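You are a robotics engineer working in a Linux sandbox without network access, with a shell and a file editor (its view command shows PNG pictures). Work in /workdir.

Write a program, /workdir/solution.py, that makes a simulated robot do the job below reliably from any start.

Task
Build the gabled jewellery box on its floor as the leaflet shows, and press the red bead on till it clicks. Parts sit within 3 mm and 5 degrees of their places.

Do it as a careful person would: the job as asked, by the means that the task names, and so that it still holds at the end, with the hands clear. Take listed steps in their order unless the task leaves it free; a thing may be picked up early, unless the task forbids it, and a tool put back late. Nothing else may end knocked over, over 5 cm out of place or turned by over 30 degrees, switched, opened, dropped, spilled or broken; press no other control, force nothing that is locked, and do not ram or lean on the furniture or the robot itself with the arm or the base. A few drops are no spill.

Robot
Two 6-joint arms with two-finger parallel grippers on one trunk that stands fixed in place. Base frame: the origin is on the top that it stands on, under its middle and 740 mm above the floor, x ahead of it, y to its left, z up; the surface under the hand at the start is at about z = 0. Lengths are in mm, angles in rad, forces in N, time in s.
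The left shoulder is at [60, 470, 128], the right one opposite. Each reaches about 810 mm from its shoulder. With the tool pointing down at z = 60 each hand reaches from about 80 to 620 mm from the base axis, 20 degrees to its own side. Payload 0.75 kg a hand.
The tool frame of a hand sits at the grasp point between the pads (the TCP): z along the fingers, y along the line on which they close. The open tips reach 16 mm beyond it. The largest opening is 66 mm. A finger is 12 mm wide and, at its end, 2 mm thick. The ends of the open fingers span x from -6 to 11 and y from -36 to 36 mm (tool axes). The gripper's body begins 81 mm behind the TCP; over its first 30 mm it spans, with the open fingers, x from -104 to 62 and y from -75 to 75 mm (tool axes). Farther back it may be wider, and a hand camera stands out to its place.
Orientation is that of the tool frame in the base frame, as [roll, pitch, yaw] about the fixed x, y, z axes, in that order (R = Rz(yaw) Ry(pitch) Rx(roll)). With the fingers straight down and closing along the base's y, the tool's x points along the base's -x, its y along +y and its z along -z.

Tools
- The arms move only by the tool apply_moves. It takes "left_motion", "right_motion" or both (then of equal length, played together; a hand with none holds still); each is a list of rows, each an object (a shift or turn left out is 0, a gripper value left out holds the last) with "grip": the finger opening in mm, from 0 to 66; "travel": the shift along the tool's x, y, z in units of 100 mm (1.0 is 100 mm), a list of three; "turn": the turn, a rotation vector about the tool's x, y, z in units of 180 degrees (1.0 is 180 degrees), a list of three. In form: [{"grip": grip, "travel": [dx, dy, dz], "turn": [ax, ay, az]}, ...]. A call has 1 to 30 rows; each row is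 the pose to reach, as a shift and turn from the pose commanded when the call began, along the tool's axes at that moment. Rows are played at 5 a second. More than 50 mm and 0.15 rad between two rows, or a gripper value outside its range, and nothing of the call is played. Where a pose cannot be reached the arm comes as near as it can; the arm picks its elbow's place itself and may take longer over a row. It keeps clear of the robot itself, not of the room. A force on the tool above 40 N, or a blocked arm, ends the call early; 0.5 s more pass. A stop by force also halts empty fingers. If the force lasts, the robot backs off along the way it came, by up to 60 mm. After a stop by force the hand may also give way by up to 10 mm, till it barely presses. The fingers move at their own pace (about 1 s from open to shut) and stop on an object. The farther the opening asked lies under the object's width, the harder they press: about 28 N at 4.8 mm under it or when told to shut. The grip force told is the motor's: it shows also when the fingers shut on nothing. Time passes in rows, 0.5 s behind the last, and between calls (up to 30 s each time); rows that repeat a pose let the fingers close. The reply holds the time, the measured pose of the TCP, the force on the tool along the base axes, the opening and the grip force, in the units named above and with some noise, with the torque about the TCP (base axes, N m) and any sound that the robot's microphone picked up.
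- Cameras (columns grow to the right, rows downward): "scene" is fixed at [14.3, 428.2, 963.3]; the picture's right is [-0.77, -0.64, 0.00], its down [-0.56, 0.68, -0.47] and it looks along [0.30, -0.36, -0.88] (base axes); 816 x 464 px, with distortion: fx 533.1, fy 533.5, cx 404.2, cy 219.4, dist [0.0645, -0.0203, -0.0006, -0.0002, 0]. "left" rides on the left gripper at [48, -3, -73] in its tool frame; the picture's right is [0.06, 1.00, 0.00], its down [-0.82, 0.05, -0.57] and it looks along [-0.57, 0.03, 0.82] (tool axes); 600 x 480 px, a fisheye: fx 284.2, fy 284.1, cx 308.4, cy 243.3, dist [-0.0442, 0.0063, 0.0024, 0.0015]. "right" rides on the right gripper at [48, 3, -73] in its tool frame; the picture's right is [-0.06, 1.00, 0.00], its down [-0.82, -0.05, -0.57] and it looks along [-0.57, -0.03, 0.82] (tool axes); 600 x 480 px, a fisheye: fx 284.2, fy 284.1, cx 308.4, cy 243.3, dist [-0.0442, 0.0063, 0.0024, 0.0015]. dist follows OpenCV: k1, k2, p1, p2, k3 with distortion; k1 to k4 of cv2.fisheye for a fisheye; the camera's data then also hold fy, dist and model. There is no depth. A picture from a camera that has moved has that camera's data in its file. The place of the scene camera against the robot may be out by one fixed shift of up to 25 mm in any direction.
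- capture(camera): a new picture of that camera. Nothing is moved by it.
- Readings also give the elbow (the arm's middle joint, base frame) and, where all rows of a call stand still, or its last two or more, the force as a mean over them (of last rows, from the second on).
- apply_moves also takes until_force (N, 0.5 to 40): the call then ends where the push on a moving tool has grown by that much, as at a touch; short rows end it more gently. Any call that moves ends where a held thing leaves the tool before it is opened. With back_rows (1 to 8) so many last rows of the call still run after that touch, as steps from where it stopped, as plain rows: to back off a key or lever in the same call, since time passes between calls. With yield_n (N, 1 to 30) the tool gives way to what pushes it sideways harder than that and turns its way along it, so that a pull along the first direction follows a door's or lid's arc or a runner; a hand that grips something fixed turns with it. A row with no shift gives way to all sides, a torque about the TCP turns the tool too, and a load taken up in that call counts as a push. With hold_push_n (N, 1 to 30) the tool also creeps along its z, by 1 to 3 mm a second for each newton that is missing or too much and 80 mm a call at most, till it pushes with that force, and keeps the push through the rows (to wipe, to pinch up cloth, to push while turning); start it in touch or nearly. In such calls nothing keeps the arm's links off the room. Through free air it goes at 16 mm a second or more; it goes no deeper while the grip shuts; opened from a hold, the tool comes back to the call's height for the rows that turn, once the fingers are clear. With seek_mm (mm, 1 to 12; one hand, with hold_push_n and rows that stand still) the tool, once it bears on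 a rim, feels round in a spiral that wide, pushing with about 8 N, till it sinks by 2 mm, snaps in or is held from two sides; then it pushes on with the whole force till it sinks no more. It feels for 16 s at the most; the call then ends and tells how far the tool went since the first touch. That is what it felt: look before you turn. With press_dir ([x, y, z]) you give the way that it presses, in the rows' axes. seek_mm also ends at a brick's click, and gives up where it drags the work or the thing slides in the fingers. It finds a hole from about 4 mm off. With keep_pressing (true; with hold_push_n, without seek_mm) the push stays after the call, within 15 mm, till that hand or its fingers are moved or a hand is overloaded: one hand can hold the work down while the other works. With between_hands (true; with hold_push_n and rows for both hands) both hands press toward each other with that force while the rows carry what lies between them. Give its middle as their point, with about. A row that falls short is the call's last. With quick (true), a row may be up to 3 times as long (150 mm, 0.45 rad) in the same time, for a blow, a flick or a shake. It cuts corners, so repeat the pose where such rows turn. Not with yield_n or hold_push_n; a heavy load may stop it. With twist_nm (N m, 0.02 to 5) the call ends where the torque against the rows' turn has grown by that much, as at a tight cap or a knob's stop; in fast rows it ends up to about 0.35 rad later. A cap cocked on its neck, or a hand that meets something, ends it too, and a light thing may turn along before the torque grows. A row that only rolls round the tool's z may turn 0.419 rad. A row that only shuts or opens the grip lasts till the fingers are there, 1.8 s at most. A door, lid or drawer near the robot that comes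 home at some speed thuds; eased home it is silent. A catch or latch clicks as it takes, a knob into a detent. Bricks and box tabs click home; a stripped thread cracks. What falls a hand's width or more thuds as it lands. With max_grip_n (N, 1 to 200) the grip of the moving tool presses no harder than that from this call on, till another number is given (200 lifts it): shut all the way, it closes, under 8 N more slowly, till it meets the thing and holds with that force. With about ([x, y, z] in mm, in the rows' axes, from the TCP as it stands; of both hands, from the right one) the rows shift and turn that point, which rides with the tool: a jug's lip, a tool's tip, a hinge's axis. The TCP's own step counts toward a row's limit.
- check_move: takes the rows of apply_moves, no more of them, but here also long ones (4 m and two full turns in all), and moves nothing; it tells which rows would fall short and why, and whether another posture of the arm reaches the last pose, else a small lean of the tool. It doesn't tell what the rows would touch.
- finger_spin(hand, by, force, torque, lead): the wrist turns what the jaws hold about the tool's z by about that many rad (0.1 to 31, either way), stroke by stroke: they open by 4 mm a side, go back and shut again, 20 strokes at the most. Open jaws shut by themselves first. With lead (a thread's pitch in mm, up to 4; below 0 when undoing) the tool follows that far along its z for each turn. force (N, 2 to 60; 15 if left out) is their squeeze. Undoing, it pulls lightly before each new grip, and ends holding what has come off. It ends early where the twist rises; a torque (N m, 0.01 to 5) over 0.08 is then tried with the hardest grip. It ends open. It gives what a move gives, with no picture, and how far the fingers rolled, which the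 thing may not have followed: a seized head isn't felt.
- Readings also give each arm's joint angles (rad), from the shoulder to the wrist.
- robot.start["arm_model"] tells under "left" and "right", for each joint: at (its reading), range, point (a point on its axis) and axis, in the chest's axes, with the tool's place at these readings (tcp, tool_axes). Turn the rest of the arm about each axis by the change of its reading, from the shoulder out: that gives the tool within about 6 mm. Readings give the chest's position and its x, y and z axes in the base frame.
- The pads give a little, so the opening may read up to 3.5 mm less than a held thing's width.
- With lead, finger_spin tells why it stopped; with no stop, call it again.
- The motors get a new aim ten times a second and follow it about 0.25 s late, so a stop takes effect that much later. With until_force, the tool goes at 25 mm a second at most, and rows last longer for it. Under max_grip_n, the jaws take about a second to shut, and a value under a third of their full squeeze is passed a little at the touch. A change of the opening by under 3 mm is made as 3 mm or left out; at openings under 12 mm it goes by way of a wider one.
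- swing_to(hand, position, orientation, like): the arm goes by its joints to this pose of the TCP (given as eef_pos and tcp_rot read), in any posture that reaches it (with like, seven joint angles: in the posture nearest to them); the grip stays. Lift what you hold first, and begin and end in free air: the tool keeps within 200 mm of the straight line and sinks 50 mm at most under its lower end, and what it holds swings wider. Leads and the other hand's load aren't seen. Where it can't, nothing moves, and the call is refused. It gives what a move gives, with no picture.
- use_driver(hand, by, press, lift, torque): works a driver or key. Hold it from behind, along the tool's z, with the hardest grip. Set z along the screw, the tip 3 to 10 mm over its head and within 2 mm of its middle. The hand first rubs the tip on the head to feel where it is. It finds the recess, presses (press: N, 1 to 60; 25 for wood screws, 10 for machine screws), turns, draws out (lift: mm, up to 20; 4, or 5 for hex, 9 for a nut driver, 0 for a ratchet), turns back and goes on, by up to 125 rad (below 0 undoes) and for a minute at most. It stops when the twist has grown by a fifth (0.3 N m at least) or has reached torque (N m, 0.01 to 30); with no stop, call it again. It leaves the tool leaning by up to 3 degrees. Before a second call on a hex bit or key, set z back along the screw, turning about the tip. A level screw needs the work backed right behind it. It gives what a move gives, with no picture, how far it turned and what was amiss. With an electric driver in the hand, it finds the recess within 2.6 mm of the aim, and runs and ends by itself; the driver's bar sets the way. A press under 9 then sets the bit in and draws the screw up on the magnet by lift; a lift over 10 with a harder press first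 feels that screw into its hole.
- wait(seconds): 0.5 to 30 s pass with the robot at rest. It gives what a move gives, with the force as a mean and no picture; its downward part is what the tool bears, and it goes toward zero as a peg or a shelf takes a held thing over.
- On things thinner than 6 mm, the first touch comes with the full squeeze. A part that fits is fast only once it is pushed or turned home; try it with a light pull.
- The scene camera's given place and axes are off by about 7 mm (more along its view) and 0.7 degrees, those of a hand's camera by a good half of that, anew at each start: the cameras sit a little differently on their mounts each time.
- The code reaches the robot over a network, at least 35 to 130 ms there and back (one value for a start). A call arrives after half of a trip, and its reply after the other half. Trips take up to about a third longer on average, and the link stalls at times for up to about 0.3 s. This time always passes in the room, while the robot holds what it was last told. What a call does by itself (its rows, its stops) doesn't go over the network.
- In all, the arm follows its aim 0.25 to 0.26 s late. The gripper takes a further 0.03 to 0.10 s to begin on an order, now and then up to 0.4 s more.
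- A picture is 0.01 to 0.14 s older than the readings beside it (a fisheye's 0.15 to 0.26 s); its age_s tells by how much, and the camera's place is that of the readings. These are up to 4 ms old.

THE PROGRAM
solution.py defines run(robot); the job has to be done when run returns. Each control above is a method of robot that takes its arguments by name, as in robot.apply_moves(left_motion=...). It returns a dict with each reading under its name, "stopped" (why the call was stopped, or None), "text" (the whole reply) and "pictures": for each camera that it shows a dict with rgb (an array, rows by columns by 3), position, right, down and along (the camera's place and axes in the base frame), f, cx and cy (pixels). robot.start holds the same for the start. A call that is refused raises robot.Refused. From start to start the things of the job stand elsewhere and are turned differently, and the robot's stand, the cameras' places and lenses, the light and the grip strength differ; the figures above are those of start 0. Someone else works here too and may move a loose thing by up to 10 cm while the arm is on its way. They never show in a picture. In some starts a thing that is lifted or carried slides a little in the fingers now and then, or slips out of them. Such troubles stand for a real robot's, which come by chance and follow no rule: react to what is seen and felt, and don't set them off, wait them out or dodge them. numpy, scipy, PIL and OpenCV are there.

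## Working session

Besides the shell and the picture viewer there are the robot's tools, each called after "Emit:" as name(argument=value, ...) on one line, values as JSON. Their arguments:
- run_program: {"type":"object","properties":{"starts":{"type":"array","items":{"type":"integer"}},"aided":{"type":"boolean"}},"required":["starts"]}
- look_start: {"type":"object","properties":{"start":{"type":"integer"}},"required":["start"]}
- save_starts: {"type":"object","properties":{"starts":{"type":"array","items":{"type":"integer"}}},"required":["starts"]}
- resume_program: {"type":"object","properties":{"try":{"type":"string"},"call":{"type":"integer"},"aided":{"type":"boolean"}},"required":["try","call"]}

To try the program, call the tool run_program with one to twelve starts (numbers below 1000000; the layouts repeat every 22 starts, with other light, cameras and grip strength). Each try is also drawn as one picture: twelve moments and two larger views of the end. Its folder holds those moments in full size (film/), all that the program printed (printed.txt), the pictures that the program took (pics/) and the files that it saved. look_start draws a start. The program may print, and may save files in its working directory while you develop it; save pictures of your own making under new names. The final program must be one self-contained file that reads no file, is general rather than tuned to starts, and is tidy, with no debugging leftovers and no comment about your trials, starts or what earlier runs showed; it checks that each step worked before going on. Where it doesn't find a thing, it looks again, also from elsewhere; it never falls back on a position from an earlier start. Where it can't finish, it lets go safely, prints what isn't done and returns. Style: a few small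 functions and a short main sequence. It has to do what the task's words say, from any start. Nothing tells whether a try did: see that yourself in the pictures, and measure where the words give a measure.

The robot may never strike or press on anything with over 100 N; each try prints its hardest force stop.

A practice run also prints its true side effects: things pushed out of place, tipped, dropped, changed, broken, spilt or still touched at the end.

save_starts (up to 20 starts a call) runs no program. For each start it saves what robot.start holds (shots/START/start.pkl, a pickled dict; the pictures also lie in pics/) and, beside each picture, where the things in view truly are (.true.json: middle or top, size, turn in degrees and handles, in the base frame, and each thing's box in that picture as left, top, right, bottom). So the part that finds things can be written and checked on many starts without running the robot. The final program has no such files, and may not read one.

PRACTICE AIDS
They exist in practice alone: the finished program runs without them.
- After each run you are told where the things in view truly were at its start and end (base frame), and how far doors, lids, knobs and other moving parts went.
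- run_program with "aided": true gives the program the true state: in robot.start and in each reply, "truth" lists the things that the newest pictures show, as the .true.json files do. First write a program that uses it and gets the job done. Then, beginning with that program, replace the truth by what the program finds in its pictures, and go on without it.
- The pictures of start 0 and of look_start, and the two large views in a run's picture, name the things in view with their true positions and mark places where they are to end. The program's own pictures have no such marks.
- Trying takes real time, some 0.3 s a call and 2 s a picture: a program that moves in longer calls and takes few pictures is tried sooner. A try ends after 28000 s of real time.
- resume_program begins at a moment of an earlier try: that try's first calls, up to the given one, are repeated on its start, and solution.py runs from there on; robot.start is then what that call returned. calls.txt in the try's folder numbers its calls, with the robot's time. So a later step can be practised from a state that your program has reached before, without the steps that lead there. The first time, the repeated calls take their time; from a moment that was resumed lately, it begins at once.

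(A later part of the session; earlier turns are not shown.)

View /workdir/my/a.png

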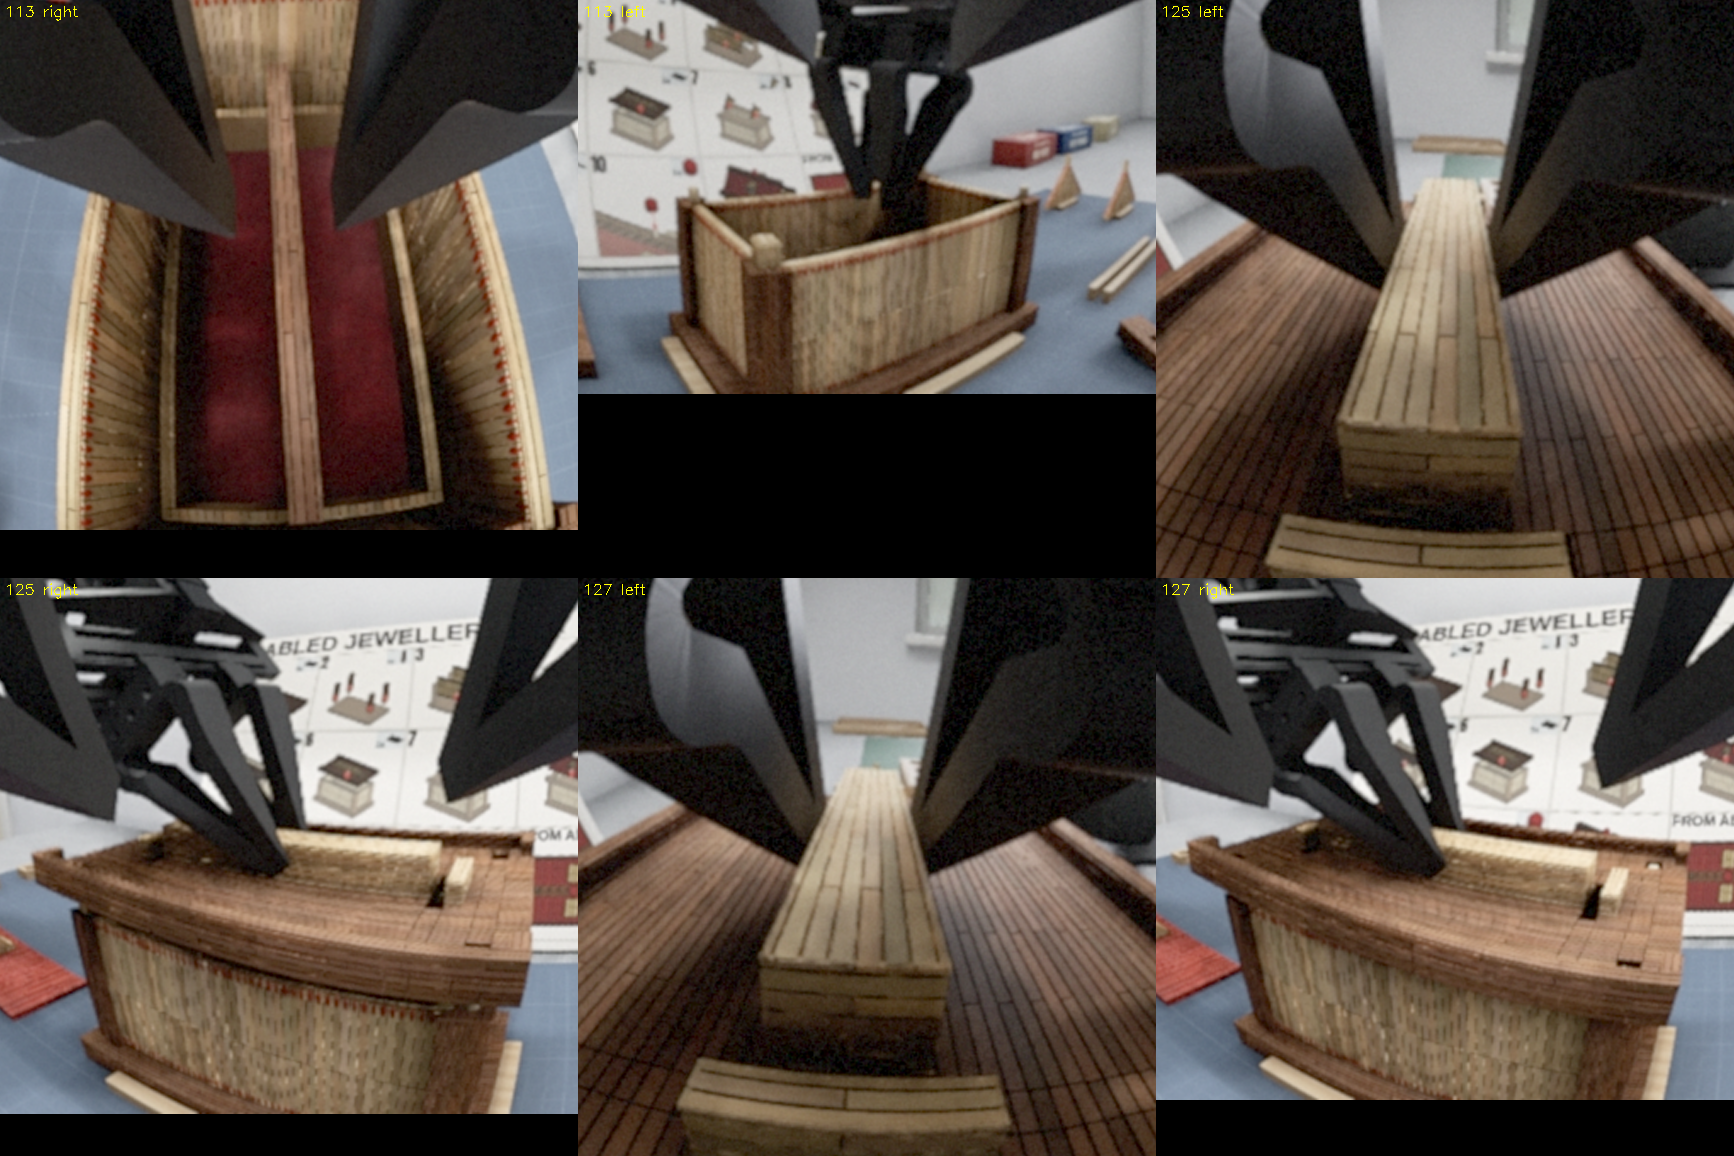

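```bash
cd /workdir && wc -l src/*.py dev/*.py && ls runs
```

```text
   192 src/10_geom.py
   189 src/20_kit.py
   343 src/30_vision.py
   221 src/40_arm.py
   173 src/50_plan.py
   364 src/60_work.py
     8 dev/a_ins.py
     1 dev/cfg.py
    30 dev/draw.py
     3 dev/ed.py
    11 dev/ends.py
   109 dev/hook.py
     5 dev/mkviews.py
    45 dev/mock.py
    17 dev/rect.py
    19 dev/refit.py
    18 dev/see.py
    12 dev/st.py
     4 dev/t2.py
    17 dev/t3.py
    13 dev/t4.py
    13 dev/t5.py
    25 dev/t6.py
    19 dev/t7.py
    14 dev/t8.py
    14 dev/t9.py
    15 dev/t_board.py
    18 dev/t_cal.py
    45 dev/t_plan.py
    11 dev/x_bead.py
    18 dev/x_cal.py
    24 dev/x_ins.py
    18 dev/x_press.py
    10 dev/x_swing.py
  2038 total
002_start1
003_start0
004_start0
005_start13
006_start13
007_start13
008_start13
009_start13
010_start13
011_start13
012_start13
012_start4
012_start7
013_start0
013_start12
013_start13
013_start15
013_start16
013_start18
013_start4
013_start7
013_start8
013_start9
014_start13
015_start0
015_start12
015_start15
015_start16
015_start18
015_start4
015_start7
016_start13
017_start13
018_start0
018_start13
018_start4
018_start7
019_start7
020_start13
021_start13
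022_start13
023_start13
024_start13
025_start0
025_start13
025_start4
026_start0
026_start13
026_start4
027_start13
028_start13
029_start13
030_start1
030_start12
030_start2
030_start3
030_start5
030_start6
```

```bash
cd /workdir && cat src/60_work.py
```

```text
# ---------------------------------------------------------------- the workshop

PARK = ((250, 480, 270), 0, 0)
SURVEY = [((280, 260, 270), -60, -15), ((280, 300, 200), 40, 0), ((310, 130, 200), -90, 15), ((230, 60, 210), -10, 25),
          ((370, 340, 190), -150, 5), ((370, 100, 190), -75, 45), ((210, 280, 190), 15, 35)]
COUNTS = {'frame': 1, 'insert': 1, 'panel': 2, 'long wall': 2, 'short wall': 2, 'gable': 2, 'beam': 1, 'post': 4, 'bead': 1}
IN_HAND = (2, 0.7, 2, 0.02, 0.08, 0.02)
AT_REST = (4, 4, 1.5, 0.03, 0.03, 0.08)
SURE = 0.4


class Lost(Trouble):
    def __init__(self, part):
        super().__init__(f'the {part.kind} is not where it was')
        self.part = part


class Workshop:
    """The two arms and what is known of the parts."""

    def __init__(self, robot):
        self.arms = [Arm(robot, 'left'), Arm(robot, 'right')]
        self.parts = standing_parts()
        self.fixed, self.unsure, self.in_hand = self.parts[:2], [], None

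    def other(self, arm):
        return self.arms[arm is self.arms[0]]

    def without(self, part):
        return [each for each in self.parts if each is not part]

    # ------------------------------------------------------------ getting about

    def posture(self, arm, place, azimuth, tilt):
        """Joint angles for a pose that is given for the left arm in the robot's base frame."""
        T = pose(pointing(azimuth * arm.sign, tilt), np.multiply(place, (1, arm.sign, 1)))
        return solve_chain(inv(arm.shoulder) @ T)

    def room(self, arm):
        return Room(arm, self.without(arm.load), self.other(arm), [self.other(arm).q])

    def route(self, arm, q):
        load = hand_points(round(arm.gap))
        if arm.load:
            load = np.vstack([load, apply(inv(arm.grasp), thinned(arm.load.shape.points, 8))])
        return self.room(arm).route(q, load)

    def travel(self, arm, q):
        route = self.route(arm, q)
        if route is None:
            raise Trouble(f'no clear way for the {arm.side} arm')
        for q in route:
            arm.swing(q)

    def park(self, arm):
        q = self.posture(arm, *PARK)
        if np.abs(q - arm.q).max() > 0.1:
            self.travel(arm, q)

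    # ------------------------------------------------------------ looking

    def look(self, *arms):
        reply = arms[0].rest()
        for arm in self.arms:
            arm.read(reply)
            if arm.load:
                arm.load.T = arm.tool() @ inv(arm.grasp)
        return [arm.look(self.other(arm)) for arm in arms]

    def calibrate(self):
        """Lets each arm look at the kit from all sides, and learn from it where its hand truly is."""
        views = []
        for arm in self.arms[::-1]:
            arm.swing(self.posture(arm, *PARK))
        for arm in self.arms:
            for stop in SURVEY:
                arm.swing(self.posture(arm, *stop))
                view, = self.look(arm)
                view.spread = np.repeat((60, 0.1) if len(arm.sightings) < 4 else (5, 0.02), 3)
                locate_camera(view, self.parts, 40 if len(arm.sightings) < 2 else 4)
                if view.match > SURE:
                    arm.learn(view)
                    view.expected, view.spread = view.T, np.repeat((0.3, 0.001), 3)
                    views.append(view)
            arm.swing(self.posture(arm, *PARK))
            if len(arm.sightings) < 4:
                raise Trouble(f'the {arm.side} camera does not find the kit')
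        return views

    def survey(self):
        """Views of the whole table from both hands, from somewhat other places each time."""
        views = []
        for arm in self.arms:
            self.park(self.other(arm))
            arm.grip(66)
            for place, azimuth, tilt in SURVEY:
                q = self.posture(arm, place + RANDOM.uniform(-25, 25, 3) + 30 * Z, azimuth + RANDOM.uniform(-15, 15), tilt)
                if arm.strain(q) < np.inf and self.room(arm).clearance_at(q, hand_points(66)) > 25 and self.route(arm, q):
                    self.travel(arm, q)
                    views += self.look(arm)
            self.park(arm)
        fit(views, self.parts, reaches=(5, 3), trusted=self.fixed)
        return views

    def missing(self):
        return [kind for kind, count in COUNTS.items() for _ in range(count - sum(p.kind == kind for p in self.parts))]

    def find_missing(self, views):
        """Forgets the loose parts that the views do not show in their places, and searches for all that are missing."""
        for part in [part for part in self.parts if part not in self.fixed]:
            trial = new_part(part.kind, part.T)
            seen = best_views(views, part, self.without(part), 3)
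            if fit(seen, self.without(part) + [trial], {trial: (own_frame(part), AT_REST)}, (5, 3))[0] < 0.6 * SURE:
                self.parts.remove(part)
        evidence = Evidence(views, self.parts)
        for kind in self.missing():
            part, quality = search(kind, evidence, TABLE)
            if quality > SURE:
                self.parts.append(part)
                self.unsure.append(part)
                evidence.add(part)

    def face(self, arm, room, target, points, parts, others):
        """Brings an arm's camera to a good viewpoint."""
        for q in viewpoints(arm, room, target, points, parts, others):
            if self.route(arm, q):
                return self.travel(arm, q)
        raise Trouble('no place to look from')

    def inspect(self, part):
        """Finds a loose part anew in close views from three sides."""
        arm, views = min(self.arms, key=lambda arm: norm(arm.root()[:3, 3] - part.middle())), []
        self.park(self.other(arm))
        arm.grip(66)
        for _ in range(3):
            self.face(arm, self.room(arm), part.middle(), thinned(part.points(), 10), self.parts, [v.T[:3, 3] for v in views])
            views += self.look(arm)
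        fit(views, self.parts, reaches=(5, 3), trusted=self.fixed)
        found, quality = search(part.kind, Evidence(views, self.without(part)), NEARBY + part.middle() * [1, 1, 0])
        if quality < SURE:
            raise Lost(part)
        if norm(found.middle() - part.middle()) < 12:
            self.unsure.remove(part)
        part.T = found.T

    def locate(self, part, views, frame, spread, props={}):
        """Fits a part that lies near where it was thought to be, with its props; searches wider if that fails."""
        expected, fits = part.T, [(0.6 * SURE, {each: each.T for each in [part, *props]})]
        for wide in (False, True):
            if wide:
                part.T = Evidence(views, self.without(part)).climb(part.shape, frame, expected, 3 * np.array(spread))
            free = {part: (part.T @ inv(expected) @ frame, spread)}
            for each, (seat, play) in props.items():
                each.T, free[each] = seat, (seat, play)
            quality = fit(views, self.parts, free, (12, 8, 5, 3)[wide:], self.fixed)[0]
            fits.append((quality - 0.4 * SURE * wide, {each: each.T for each in free}))
            if quality > SURE:
                break
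        quality, poses = max(fits, key=lambda tried: tried[0])
        for each, T in poses.items():
            each.T = T
        if poses is fits[0][1]:
            raise Lost(part)
        return quality

    def measure(self, arm, step=None, spread=IN_HAND):
        """Finds, with both cameras, how the part lies in the fingers and where the step's supports stand."""
        views = self.look(arm, self.other(arm))
        self.locate(arm.load, views, arm.tool() @ pose(p=PAD), spread, step.props() if step else {})
        arm.grasp = inv(arm.load.T) @ arm.tool()

    def watch(self, arm, part, T, lowest, supports):
        """Brings the other arm's camera to where it sees the part go in at pose T."""
        watcher, there = self.other(arm), new_part(part.kind, T)
        hands = hand_parts(T @ arm.grasp, arm.gap)
        points = np.vstack([thinned(each.points(), 12) for each in [there, *supports]])
        target = there.middle() - 0.25 * np.ptp(there.points()[:, 2]) * Z
        room = Room(watcher, self.parts, arm, arm.joints(between(arm.tool(), lowest @ arm.grasp, [0, 0.5, 1])))
        eye = (T @ arm.grasp @ arm.mount)[:3, 3]
        self.face(watcher, room, target, points, self.without(part) + [there] + hands, [eye])

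    # ------------------------------------------------------------ handling

    def plan(self, step):
        """The easiest plan for a step, if need be one that first puts a part down for a new grasp."""
        parts = [part for part in self.parts if part.kind == step.kind and part not in self.fixed]
        for part in parts:
            while part in self.unsure:
                self.inspect(part)
        for planner in (direct_plan, plan_by_way_of_table):
            plans = [planner([Room(arm, self.without(part)) for arm in self.arms], part, step.goals, step.depth + HOVER)
                     for part in parts]
            if any(plans):
                return min(filter(None, plans), key=lambda plan: plan.cost)
        raise Trouble(f'no {step.kind} within reach')

    def take(self, plan):
        arm, part = plan.arm, plan.part
        self.park(self.other(arm))
        arm.grip(plan.width + SLACK)
        self.travel(arm, arm.joints(shifted(part.T @ plan.grasp, LIFT * Z)))
        planned = part.T
        self.locate(part, self.look(arm), own_frame(part), AT_REST)
        if np.greater(gap_between(planned, part.T), 8).any():
            raise Trouble(f'the {part.kind} has moved')
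        T = part.T @ plan.grasp
        arm.slide(shifted(T, 14 * Z))
        arm.slide(T)
        if gap_between(arm.tool(), T)[0] < 5:
            arm.grip(0)
        if not plan.width - 4.5 < arm.gap < plan.width + 2:
            arm.grip(plan.width + SLACK)
            arm.slide(shifted(T, LIFT * Z))
            raise Lost(part)
        x = untwist(inv(T @ pose(p=PAD)) @ arm.tool() @ pose(p=PAD)) * [1, 0, 1, 0, 1, 0]
        arm.load, arm.grasp = part, plan.grasp @ pose(p=PAD) @ twist(x) @ pose(p=-PAD)
        self.in_hand = plan
        arm.slide(shifted(arm.tool(), LIFT * Z))

    def release(self, plan):
        arm = plan.arm
        arm.load.T, arm.load, self.in_hand = arm.tool() @ inv(arm.grasp), None, None
        arm.grip(plan.width + SLACK)
        arm.slide(shifted(arm.tool(), LIFT * Z))

    def put_down(self, plan):
        arm = plan.arm
        self.travel(arm, arm.joints(shifted(plan.goal @ arm.grasp, LIFT * Z)))
        self.measure(arm)
        arm.slide(shifted(plan.goal @ arm.grasp, 12 * Z))
        arm.slide(shifted(plan.goal @ arm.grasp, -1 * Z))
        self.release(plan)
        self.locate(plan.part, self.look(arm), own_frame(plan.part), AT_REST)

    def line_up(self, arm, step, entry, aside):
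        """Brings the held part to just over its way in."""
        for k in range(10):
            goal = shifted(entry() @ pose(p=aside * X), 3.5 * Z - 0.3 * arm.outward())
            if np.abs(step.misses(arm.load, goal)[:, :2]).max() > 3.5:
                goal = shifted(goal, 7 * Z)
            misses = step.misses(arm.load, goal)
            miss, slack = misses.mean(0), step.slack * (1 + k / 8)
            straight = gap_between(arm.load.T, goal)[1] < 1 + k / 8 and np.ptp(misses, axis=0).max() < 2 * slack
            if straight and np.abs(misses[:, :2]).max() < slack and abs(miss[2]) < 2.5:
                return
            share = 0.7 if norm(miss) < 3 else 1
            arm.come_down(arm.aim_along(share * miss) if straight else arm.aim_for(between(arm.load.T, goal, share) @ arm.grasp))
            self.measure(arm, step, STEADY)

    def enter(self, arm, step, entry, aside):
        """Tries once to get the held part started in its place; comes up again if it does not go."""
        self.line_up(arm, step, entry, aside)
        free = arm.aim
        arm.sink((step.misses(arm.load, entry())[:, 2].mean() - 5) * Z)
        for k in range(4):
            self.measure(arm, step)
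            misses = step.misses(arm.load, entry())
            if misses[:, 2].min() > 2.2:
                return True
            if step.stir and k < 3:
                arm.stir(misses.mean(0) * [1, 1, 0] - 0.7 * arm.outward() - 0.5 * Z, step.stir)
            elif k == 0 and misses[:, 2].min() > 0.8:
                arm.sink(-3 * Z)
            else:
                break
        arm.come_down(free)
        self.measure(arm, step)
        return False

    def put_in(self, plan, step):
        arm, part = plan.arm, plan.part

        def entry():
            return shifted(step.offset() @ plan.goal, step.depth * Z)

        self.travel(arm, arm.joints(shifted(entry(), HOVER * Z) @ arm.grasp))
        self.watch(arm, part, shifted(entry(), 4 * Z), plan.goal, step.props())
        self.measure(arm, step)
        arm.come_down(arm.aim_for(shifted(entry(), 14 * Z) @ arm.grasp))
        self.measure(arm, step, STEADY)
        goal = step.offset() @ plan.goal
        if not any(self.enter(arm, step, entry, aside) for aside in TRIALS):
            raise Trouble(f'the {step.kind} does not go in')
        (self.press if step.kind == 'bead' else self.lower)(arm, step, goal)
        self.release(plan)

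    def press(self, arm, step, goal):
        """Bears straight down on the held part, harder and harder, till it clicks."""
        for force in (6, 10, 14, 18, 22, 25, 28, 30, 32):
            arm.bear(force)
            if arm.clicked and force > 12:
                break
        arm.bear(8)
        arm.bear(2)
        with contextlib.suppress(Lost):
            self.measure(arm, step)

    def lower(self, arm, step, goal):
        """Lets a part that has entered down to its seat in stages, and eases it on where it sticks."""
        stuck, stride = 0, 8
        while stuck < 3:
            miss, free = step.misses(arm.load, goal).mean(0), arm.aim
            if miss[2] > -1.3:
                break
            way = np.r_[0.7 * miss[:2], max(miss[2] - 1.5, -stride)]
            arm.sink(way)
            with contextlib.suppress(Lost):
                self.measure(arm, step)
            left = step.misses(arm.load, goal).mean(0)
            stride = 16
            if left[2] - miss[2] < -0.35 * way[2] and left[2] < -1.3:
                stuck, stride = stuck + 1, 6
                if way[2] < -8:
                    arm.play([(free + arm.aim) / 2])
                arm.stir(left * [1, 1, 0], 4)
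                with contextlib.suppress(Lost):
                    self.measure(arm, step)

    def check(self, plan, step):
        views = self.look(plan.arm, self.other(plan.arm))
        step.part, goal = plan.part, step.offset() @ plan.goal
        plan.part.T = shifted(goal, np.clip(plan.part.T[2, 3] - goal[2, 3] - 3, 0, None) * Z)
        self.locate(plan.part, views, own_frame(plan.part), (2, 2, 3, 0.03, 0.03, 0.05), step.props())
        distance, angle = gap_between(plan.part.T, step.offset() @ plan.goal)
        if distance > 2.4 or angle > 4:
            raise Trouble(f'the {step.kind} is not seated')
        if step.kind in PLAY:
            plan.part.T = goal
            fit(views, self.parts, {plan.part: (goal, np.array(PLAY[step.kind]) * [2, 2, 1, 1, 1, 1])}, (5, 3), self.fixed)
        step.seat = plan.part.T
        self.fixed.append(plan.part)

    def recover(self, trouble):
        """Backs off; forgets a part that has gone astray, and looks for it anew."""
        lost = [trouble.part] if isinstance(trouble, Lost) else []
        if self.in_hand:
            arm = self.in_hand.arm
            arm.grip(0)
            if arm.gap > 1.5:
                return arm.slide(shifted(arm.tool(), HOVER * Z))
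            lost, arm.load, self.in_hand = [arm.load], None, None
            arm.slide(shifted(arm.tool(), LIFT * Z))
        self.parts = [part for part in self.parts if part not in lost]
        if self.missing():
            self.find_missing(self.survey())

    def install(self, step):
        for attempt in range(8):
            try:
                if not self.in_hand:
                    self.take(self.plan(step))
                plan = self.in_hand
                if plan.final:
                    self.put_in(plan, step)
                    return self.check(plan, step)
                self.put_down(plan)
            except Trouble as trouble:
                self.recover(trouble)
        raise Trouble(f'the {step.kind} is not in')


HOVER = 28.
STEADY = (1, 0.7, 1, 0.01, 0.02, 0.01)
TRIALS = (0, 0, 0.7, -0.7, 0, 1.3, -1.3, 0.7, -0.7, 0, 2, -2)
```

```bash
cd /workdir && cat src/10_geom.py src/20_kit.py
```

```text
"""Builds the gabled jewellery box and presses its bead on.

The world frame is that of the kit: its origin lies on the table under the middle of the box's floor.
Each arm calibrates itself against the kit, and each part is measured in the fingers by both hand
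cameras before it is put in. Lengths are in mm, angles in rad unless they are named degrees.
"""
import contextlib
import functools
import itertools

import cv2
import numpy as np
from numpy.linalg import inv, norm
from scipy.optimize import least_squares
from scipy.spatial import ConvexHull, cKDTree
from scipy.spatial.transform import Rotation

X, Y, Z = np.eye(3)
SIGNS = (-1, 1)
RANDOM = np.random.default_rng(0)


# ---------------------------------------------------------------- poses

def pose(R=np.eye(3), p=(0., 0., 0.)):
    R, p = np.asarray(R), np.asarray(p)
    T = np.zeros(np.broadcast_shapes(R.shape[:-2], p.shape[:-1]) + (4, 4))
    T[..., :3, :3], T[..., :3, 3], T[..., 3, 3] = R, p, 1
    return T


def shifted(T, d):
    return pose(p=d) @ T


def spin(vector):
    vector = np.array(vector, float)
    return Rotation.from_rotvec(vector.reshape(-1, 3)).as_matrix().reshape(vector.shape + (3,))


def turn(axis, degrees):
    angle, cross = np.radians(degrees)[..., None, None], np.cross(np.eye(3), axis)
    return np.eye(3) + np.sin(angle) * cross + (1 - np.cos(angle)) * (cross @ cross)


def twist(x):
    """The pose for a shift and a rotation vector."""
    x = np.asarray(x, float)
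    return pose(spin(x[..., 3:]), x[..., :3])


def untwist(T):
    vector = Rotation.from_matrix(T[..., :3, :3].reshape(-1, 3, 3)).as_rotvec()
    return np.concatenate([T[..., :3, 3], vector.reshape(T.shape[:-2] + (3,))], -1)


def apply(T, points):
    return points @ np.swapaxes(T[..., :3, :3], -1, -2) + T[..., None, :3, 3]


def unit(v):
    return v / (norm(v, axis=-1, keepdims=True) + 1e-12)


def thinned(points, spacing):
    return points[np.unique((points / spacing).round(), axis=0, return_index=True)[1]]


def gap_between(A, B):
    """Distance and angle in degrees between two poses."""
    x = untwist(inv(A) @ B)
    return norm(x[..., :3], axis=-1), np.degrees(norm(x[..., 3:], axis=-1))


def between(A, B, shares):
    """Poses along the straight way from A to B."""
    x = np.multiply.outer(shares, untwist(inv(A) @ B))
    return A @ twist(x)


def pointing(azimuth, tilt):
    """A tool's axes, tilted from straight down toward an azimuth, with its camera underneath (degrees)."""
    return turn(Z, azimuth) @ turn(Y, -np.asarray(tilt)) @ np.diag([-1., 1., -1.])


# ---------------------------------------------------------------- shapes

MATERIALS = {'table': [(170, 172, 170), (170, 172, 170)], 'blue': [(84, 100, 114), (50, 42, 34)],
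             'brown': [(138, 90, 60), (48, 25, 14)], 'pale': [(215, 188, 145), (118, 86, 52)],
             'red': [(165, 66, 56), (88, 30, 27)], 'dark': [(28, 22, 19), (10, 7, 6)],
             'felt': [(52, 13, 12), (40, 10, 9)], 'pine': [(170, 142, 112), (76, 62, 46)],
             'band': [(195, 135, 100), (108, 56, 31)], 'ivory': [(238, 228, 198), (170, 148, 110)],
             'paper': [(170, 172, 170), (170, 172, 170)], 'ignored': [(35, 35, 33), (35, 35, 33)]}
KIND = {name: i for i, name in enumerate(MATERIALS)}
TOP_COLOURS, SIDE_COLOURS = np.swapaxes(np.array(list(MATERIALS.values()), float), 0, 1)


def shade(kind, normal):
    """The colour that a material shows on a face with this normal."""
    up = np.clip(normal[..., 2:], 0, 1)
    return up * TOP_COLOURS[kind] + (1 - up) * SIDE_COLOURS[kind]


def block(*spans):
    """Corners of a block; a single number stands for a span from minus to plus that much."""
    return np.array(list(itertools.product(*[(-a, a) if np.isscalar(a) else a for a in spans])), float)


def lathe(*rings, sides=16):
    a = np.arange(sides) * 2 * np.pi / sides
    return np.vstack([np.c_[r * np.cos(a), r * np.sin(a), np.full(sides, z)] for r, z in rings])


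def join(*corners):
    return np.vstack(corners)


class Shape:
    """A union of convex solids, each given as (material, corners)."""

    def __init__(self, solids, spacing=2.5):
        self.corners = np.vstack([corners for _, corners in solids])
        self.low, self.high = self.corners.min(0), self.corners.max(0)
        planes, kinds, edges, self.first, done = [], [], [], [], 0
        for material, corners in solids:
            faces = ConvexHull(corners).equations
            faces = faces[np.unique(faces.round(4) + 0., axis=0, return_index=True)[1]]
            on = np.abs(corners @ faces[:, :3].T + faces[:, 3]) < 1e-3
            for i, j in itertools.combinations(range(len(corners)), 2):
                shared = np.flatnonzero(on[i] & on[j])
                if len(shared) == 2:
                    edges.append((done + i, done + j, *(len(planes) + shared)))
            self.first.append(len(planes))
            done += len(corners)
            kinds += [KIND[material]] * len(faces)
            planes += list(faces)
        self.planes, self.kinds, self.edges = np.array(planes), np.array(kinds), np.array(edges)
        self.solid = np.searchsorted(self.first, np.arange(len(planes)), 'right') - 1
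        self.points, self.faces = self.skin(solids, spacing)

    def skin(self, solids, spacing):
        """Points spread evenly over the outer surface, and the faces that they lie on."""
        points, faces = [], []
        for f, plane in enumerate(self.planes):
            corners = solids[self.solid[f]][1]
            rim = corners[np.abs(corners @ plane[:3] + plane[3]) < 1e-3]
            centre = rim.mean(0)
            axes = np.linalg.svd(rim - centre)[2][:2]
            flat = (rim - centre) @ axes.T
            steps = [np.linspace(a + 0.2, b - 0.2, int((b - a) / spacing) + 2) for a, b in zip(flat.min(0), flat.max(0))]
            grid = np.stack(np.meshgrid(*steps), -1).reshape(-1, 2) @ axes + centre
            own = self.planes[self.solid == self.solid[f]]
            grid = grid[(grid @ own[:, :3].T + own[:, 3]).max(1) < 0.01]
            grid = grid[self.depth(grid + 0.05 * plane[:3]) < 0]
            points.append(grid)
            faces += [f] * len(grid)
        return np.vstack(points), np.array(faces)

    def depth(self, points):
        """How deep points lie inside; negative outside."""
        heights = self.planes[:, :3] @ points.T + self.planes[:, 3:]
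        return -np.maximum.reduceat(heights, self.first).min(0)

    def cast(self, origin, rays):
        """Distance and face at which rays from one point first meet the shape."""
        distance, face = np.full(len(rays), np.inf), np.zeros(len(rays), int)
        with np.errstate(divide='ignore', invalid='ignore'):
            a, b = (self.low - origin) / rays, (self.high - origin) / rays
            near = np.flatnonzero(np.maximum(np.minimum(a, b).max(1), 0) < np.maximum(a, b).min(1))
            if len(near):
                slope = self.planes[:, :3] @ rays[near].T
                t = -(self.planes[:, :3] @ origin + self.planes[:, 3])[:, None] / slope
                entries = np.where(slope < 0, t, -np.inf)
                enter = np.maximum.reduceat(entries, self.first)
                leave = np.minimum.reduceat(np.where(slope >= 0, t, np.inf), self.first)
                enter = np.where((enter < leave) & (enter > 0), enter, np.inf)
                distance[near] = enter.min(0)
                face[near] = np.where(self.solid[:, None] == enter.argmin(0), entries, -np.inf).argmax(0)
        return distance, face


class Part:
    def __init__(self, kind, shape, T):
        self.kind, self.shape, self.T = kind, shape, T

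    def points(self):
        return apply(self.T, self.shape.points)

    def middle(self):
        return apply(self.T, (self.shape.low + self.shape.high)[None] / 2)[0]


# ---------------------------------------------------------------- the kit

BOARD_TOP, FLOOR_TOP, FRAME_FOOT = 12., 28., 104.
BOARD_X, BOARD_Y = (-165, 135), (-420, 420)
CORNERS = [(i * 41., j * 80.) for j in SIGNS for i in (1, -1)]
HOLDERS = {'post': [(x, 382) for x in (-79, -21, 37, 95)],
           'long wall': [(-75, -205), (-133, -205)],
           'short wall': [(-75, -352), (-133, -352)],
           'gable': [(-5, -352), (70, -352)]}


def board_solids():
    solids = [('blue', block(BOARD_X, BOARD_Y, (0, BOARD_TOP))), ('brown', block(56, 95, (12, FLOOR_TOP)))]
    solids += [('dark', block(5, 5, (27, 28.02)) + [x, y, 0]) for x, y in CORNERS]
    for s in SIGNS:
        solids += [('pine', block((s * 56.5, s * 65.5), 66.5, (12, 20))),
                   ('pine', block(39.4, (s * 95.5, s * 104.5), (12, 20)))]
    sizes = {'post': (11, 11), 'long wall': (8.8, 60), 'short wall': (8.8, 28.4), 'gable': (8.8, 21.4)}
    for kind, places in HOLDERS.items():
        solids += [('pine', block(*sizes[kind], (12, 23)) + [x, y, 0]) for x, y in places]
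    return solids


def post_solids():
    """The origin lies under the shoulder; the grooves face -x and +y."""
    z = (0, 76)
    body = [block((-4, 8), (-8, 4), z), block((-8, -4), (-8, -3.25), z), block((3.25, 8), (4, 8), z),
            block((-8, -3.25), (3.25, 8), z)]
    return [('brown', corners) for corners in body] + [
        ('dark', block((-4.02, -3), 3.25, (0.1, 75.9))), ('dark', block(3.25, (3, 4.02), (0.1, 75.9))),
        ('pale', lathe((3, 76), (3, 82), (2, 83))),
        ('pale', join(block(4.4, 4.4, (-10, 0)), block(3.4, 3.4, (-11,))))]


def frame_solids():
    solids = [('brown', block(57, 95, (0, 8))), ('pale', block(8, 59, (8, 24)))]
    solids += [('dark', block(4, 4, (7, 8.02)) + [x, y, 0]) for x, y in CORNERS]
    for s in SIGNS:
        solids += [('brown', block((s * 57, s * 51.7), 95, (8, 14.6))),
                   ('dark', block(16, (s * 59, s * 65), (7, 8.02))),
                   ('pale', block(12, (s * 65, s * 71), (8, 17)))]
        solids += [('brown', block((s * 51.7, s * 42), (e * 89, e * 95), (8, 14.6))) for e in SIGNS]
    return solids


def wall_solids(half):
    return [('pale', block(2.5, half, (0, 75)))] + [('band', block(2.52, half - 0.1, z)) for z in ((0.1, 5.5), (69.7, 74.9))]


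def gable_solids():
    """The origin lies under the shoulder."""
    def plate(half, eave):
        return np.array([(s * half, y, z) for s in SIGNS for y, z in
                         [(43.5, 0), (43.5, eave), (3, 40.5 + eave), (-3, 40.5 + eave), (-43.5, eave), (-43.5, 0)]])
    return [('band', plate(2.5, 4.2)), ('pale', plate(2.52, 0.2)),
            ('pale', lathe((2.45, 44), (2.45, 57.3), (1.8, 58.3))), ('pale', block(2.5, 15, (-6.7, 0)))]


def panel_solids():
    """The eave, and the dormer's window, lie toward -x."""
    dormer = np.array([(x, y, z) for y in (-11, 11) for x, z in [(-17, 5), (22.7, 5), (2.9, 25)]])
    window = np.array([(x + d, y, x + 22.3) for x in (-12, -2) for y in (-6, 6) for d in (0, 1)])
    return [('red', block(31, 88, (0, 5))), ('pale', dormer), ('dark', window)]


def insert_solids():
    solids = [('felt', block(36, 70, (0.1, 3))), ('brown', block(3.5, 66.7, (3, 52)))]
    for s in SIGNS:
        solids += [('pale', block((s * 37, s * 33.2), 70.5, (0, 26))),
                   ('pale', block(33.2, (s * 70.5, s * 66.7), (0, 26)))]
    return solids


def beam_solids():
    return [('brown', block(8.5, 88, (0, 10.6))), ('ivory', lathe((2.5, 10.6), (2.5, 20), (1.8, 21)))] + [
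        ('dark', block(3, 3, (-0.02, 10.62)) + [0, s * 62, 0]) for s in SIGNS]


def bead_solids():
    return [('red', lathe((7.5, 0), (8, 9), (3.5, 16), sides=24)), ('dark', lathe((3, -0.02), (3, 1)))]


SHAPES = {'board': Shape(board_solids(), 4), 'post': Shape(post_solids()), 'frame': Shape(frame_solids()),
          'long wall': Shape(wall_solids(75)), 'short wall': Shape(wall_solids(36)),
          'gable': Shape(gable_solids()), 'panel': Shape(panel_solids()), 'insert': Shape(insert_solids()),
          'beam': Shape(beam_solids()), 'bead': Shape(bead_solids(), 1.5),
          'leaflet': Shape([('paper', join(block((155, 280), (-230, 260), (0,)), block((263, 280), (-230, 260), (270,))))], 9)}
UNDERSIDES = {'post': [X, -X, Y, -Y], 'long wall': [X], 'short wall': [X], 'gable': [X], 'insert': [-Z, X, Y],
              'frame': [-Z, Z], 'panel': [-Z, (0.58, 0, 0.81), (-0.51, 0, 0.86)], 'beam': [-Z, X, Z], 'bead': [-Z, (1, 0, -0.055)]}
TWINS = {'panel': pose(turn(Z, 180)), 'beam': pose(turn(Y, 180), 10.6 * Z)}


def attitudes(kind):
    """Turns that leave a part lying steadily on a level top."""
    return [Rotation.align_vectors([-Z], [down])[0].as_matrix() for down in UNDERSIDES[kind]]


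def at(x, y, z, degrees=0):
    return pose(turn(Z, degrees), (x, y, z))


def new_part(kind, T):
    return Part(kind, SHAPES[kind], T)


def ground(points):
    """Height of the table, the board or the floor under points."""
    x, y = points[..., 0], points[..., 1]
    on_board = (BOARD_X[0] < x) & (x < BOARD_X[1]) & (BOARD_Y[0] < y) & (y < BOARD_Y[1])
    return np.where((abs(x) < 56) & (abs(y) < 95), FLOOR_TOP, BOARD_TOP * on_board)


def standing_parts():
    """The board, the leaflet, and the parts that stand in the board's holders."""
    heights = {'post': 24, 'long wall': 12, 'short wall': 12, 'gable': 18.7}
    held = [new_part(kind, at(x, y, heights[kind])) for kind, places in HOLDERS.items() for x, y in places]
    return [new_part('board', pose()), new_part('leaflet', pose())] + held


# ---------------------------------------------------------------- the gripper

FINGER = Shape([('ignored', join(block((-3.5, 8), (0, 3), (16,)), block((-23, 33), (2.5, 28), (-58,)))),
                ('ignored', block((-24, 33), (2.5, 36), (-85, -58)))], 4)
PALM = Shape([('ignored', block((-30, 32), 72, (-120, -81))), ('ignored', block((-104, -30), 26, (-135, -81))),
              ('ignored', block((32, 62), 11, (-100, -76))), ('ignored', block(32, 32, (-230, -120)))], 8)


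def hand_parts(tool, gap):
    return [Part('robot', FINGER, tool @ pose(np.diag([1., s, 1.]), (0, s * gap / 2, 0))) for s in SIGNS] + [
        Part('robot', PALM, tool)]




# ---------------------------------------------------------------- the leaflet

SEATS = {'post': [(0, 0, 78)], 'frame': [(0, -62, 8), (0, 62, 8)], 'gable': [(0, 0, 58)], 'beam': [(0, 0, 21)]}
PLAY = {'post': (0.4, 0.4, 0.2, 0.003, 0.003, 0.03), 'frame': (1, 1, 0.3, 0.004, 0.004, 0.012),
        'gable': (0.8, 0.8, 0.3, 0.005, 0.02, 0.015), 'beam': (1.5, 1.5, 1, 0.01, 0.04, 0.02)}
FITS = {'post': (4, -11, 1, 6), 'long wall': (75, 0, 0.6, 0), 'short wall': (36, 0, 0.6, 0), 'insert': (70, 0, 0.9, 0),
        'frame': (80, 0, 0.9, 5), 'gable': (15, -6.7, 0.8, 6), 'panel': (88, 0, 1, 0), 'beam': (62, 0, 0.7, 5),
        'bead': (3, 0, 0.8, 5)}


class Step:
    """One part's place. It enters from depth above it, between or onto the parts of the supporting steps."""

    def __init__(self, kind, T, depth, supports=(), turns=(0, 180)):
        self.kind, self.depth, self.supports, self.part, self.seat = kind, depth, supports, None, None
        self.goals = np.array([T @ at(0, 0, 0, degrees) for degrees in turns])
        half, level, self.slack, self.stir = FITS[kind]
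        self.foot = np.array([(0, s * half, level) for s in SIGNS])

    def props(self):
        """The supporting parts, each with its pose at rest and the spread of that pose."""
        return {step.part: (step.seat, PLAY[step.kind]) for step in self.supports}

    def misses(self, part, T):
        """The ways from the two ends of a part's foot to where they lie in pose T."""
        return apply(T, self.foot) - apply(part.T, self.foot)

    def offset(self):
        """The level shift and turn by which the supports' seats lie off their places."""
        if not self.supports:
            return pose()
        seats = [(np.array(SEATS[step.kind], float), step) for step in self.supports]
        wanted = np.vstack([apply(step.nearest_goal(), points) for points, step in seats]) @ [1, 1j, 0]
        found = np.vstack([apply(step.part.T, points) for points, step in seats]) @ [1, 1j, 0]
        angle = np.angle(np.vdot(wanted - wanted.mean(), found - found.mean()))
        shift = found.mean() - wanted.mean() * np.exp(1j * angle)
        return at(shift.real, shift.imag, 0, np.degrees(angle))

    def nearest_goal(self):
        return self.goals[gap_between(self.part.T, self.goals)[1].argmin()]


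def instructions():
    posts = [Step('post', at(x, y, FLOOR_TOP, degrees), 11, turns=[0])
             for (x, y), degrees in zip(CORNERS, (0, -90, 90, 180))]
    walls = [Step('long wall', at(x, 0, FLOOR_TOP), 76, posts[k::2]) for k, x in enumerate((41, -41))]
    walls += [Step('short wall', at(0, y, FLOOR_TOP, 90), 76, posts[k:k + 2]) for k, y in ((2, 80), (0, -80))]
    insert = Step('insert', at(0, 0, FLOOR_TOP), 83, posts)
    frame = Step('frame', at(0, 0, FRAME_FOOT), 8, posts)
    gables = [Step('gable', at(0, y, FRAME_FOOT + 8, 90), 17, [frame]) for y in (62, -62)]
    slope = pose(turn(Y, -45), (-25.3, 0, FRAME_FOOT + 29.9))
    panels = [Step('panel', at(0, 0, 0, degrees) @ slope, 8, [frame], [0]) for degrees in (180, 0)]
    beam = Step('beam', at(0, 0, FRAME_FOOT + 55.4), 10, gables)
    bead = Step('bead', at(0, 0, FRAME_FOOT + 66), 11, [beam], range(0, 360, 30))
    return posts + walls + [insert, frame] + gables + panels + [beam, bead]
```

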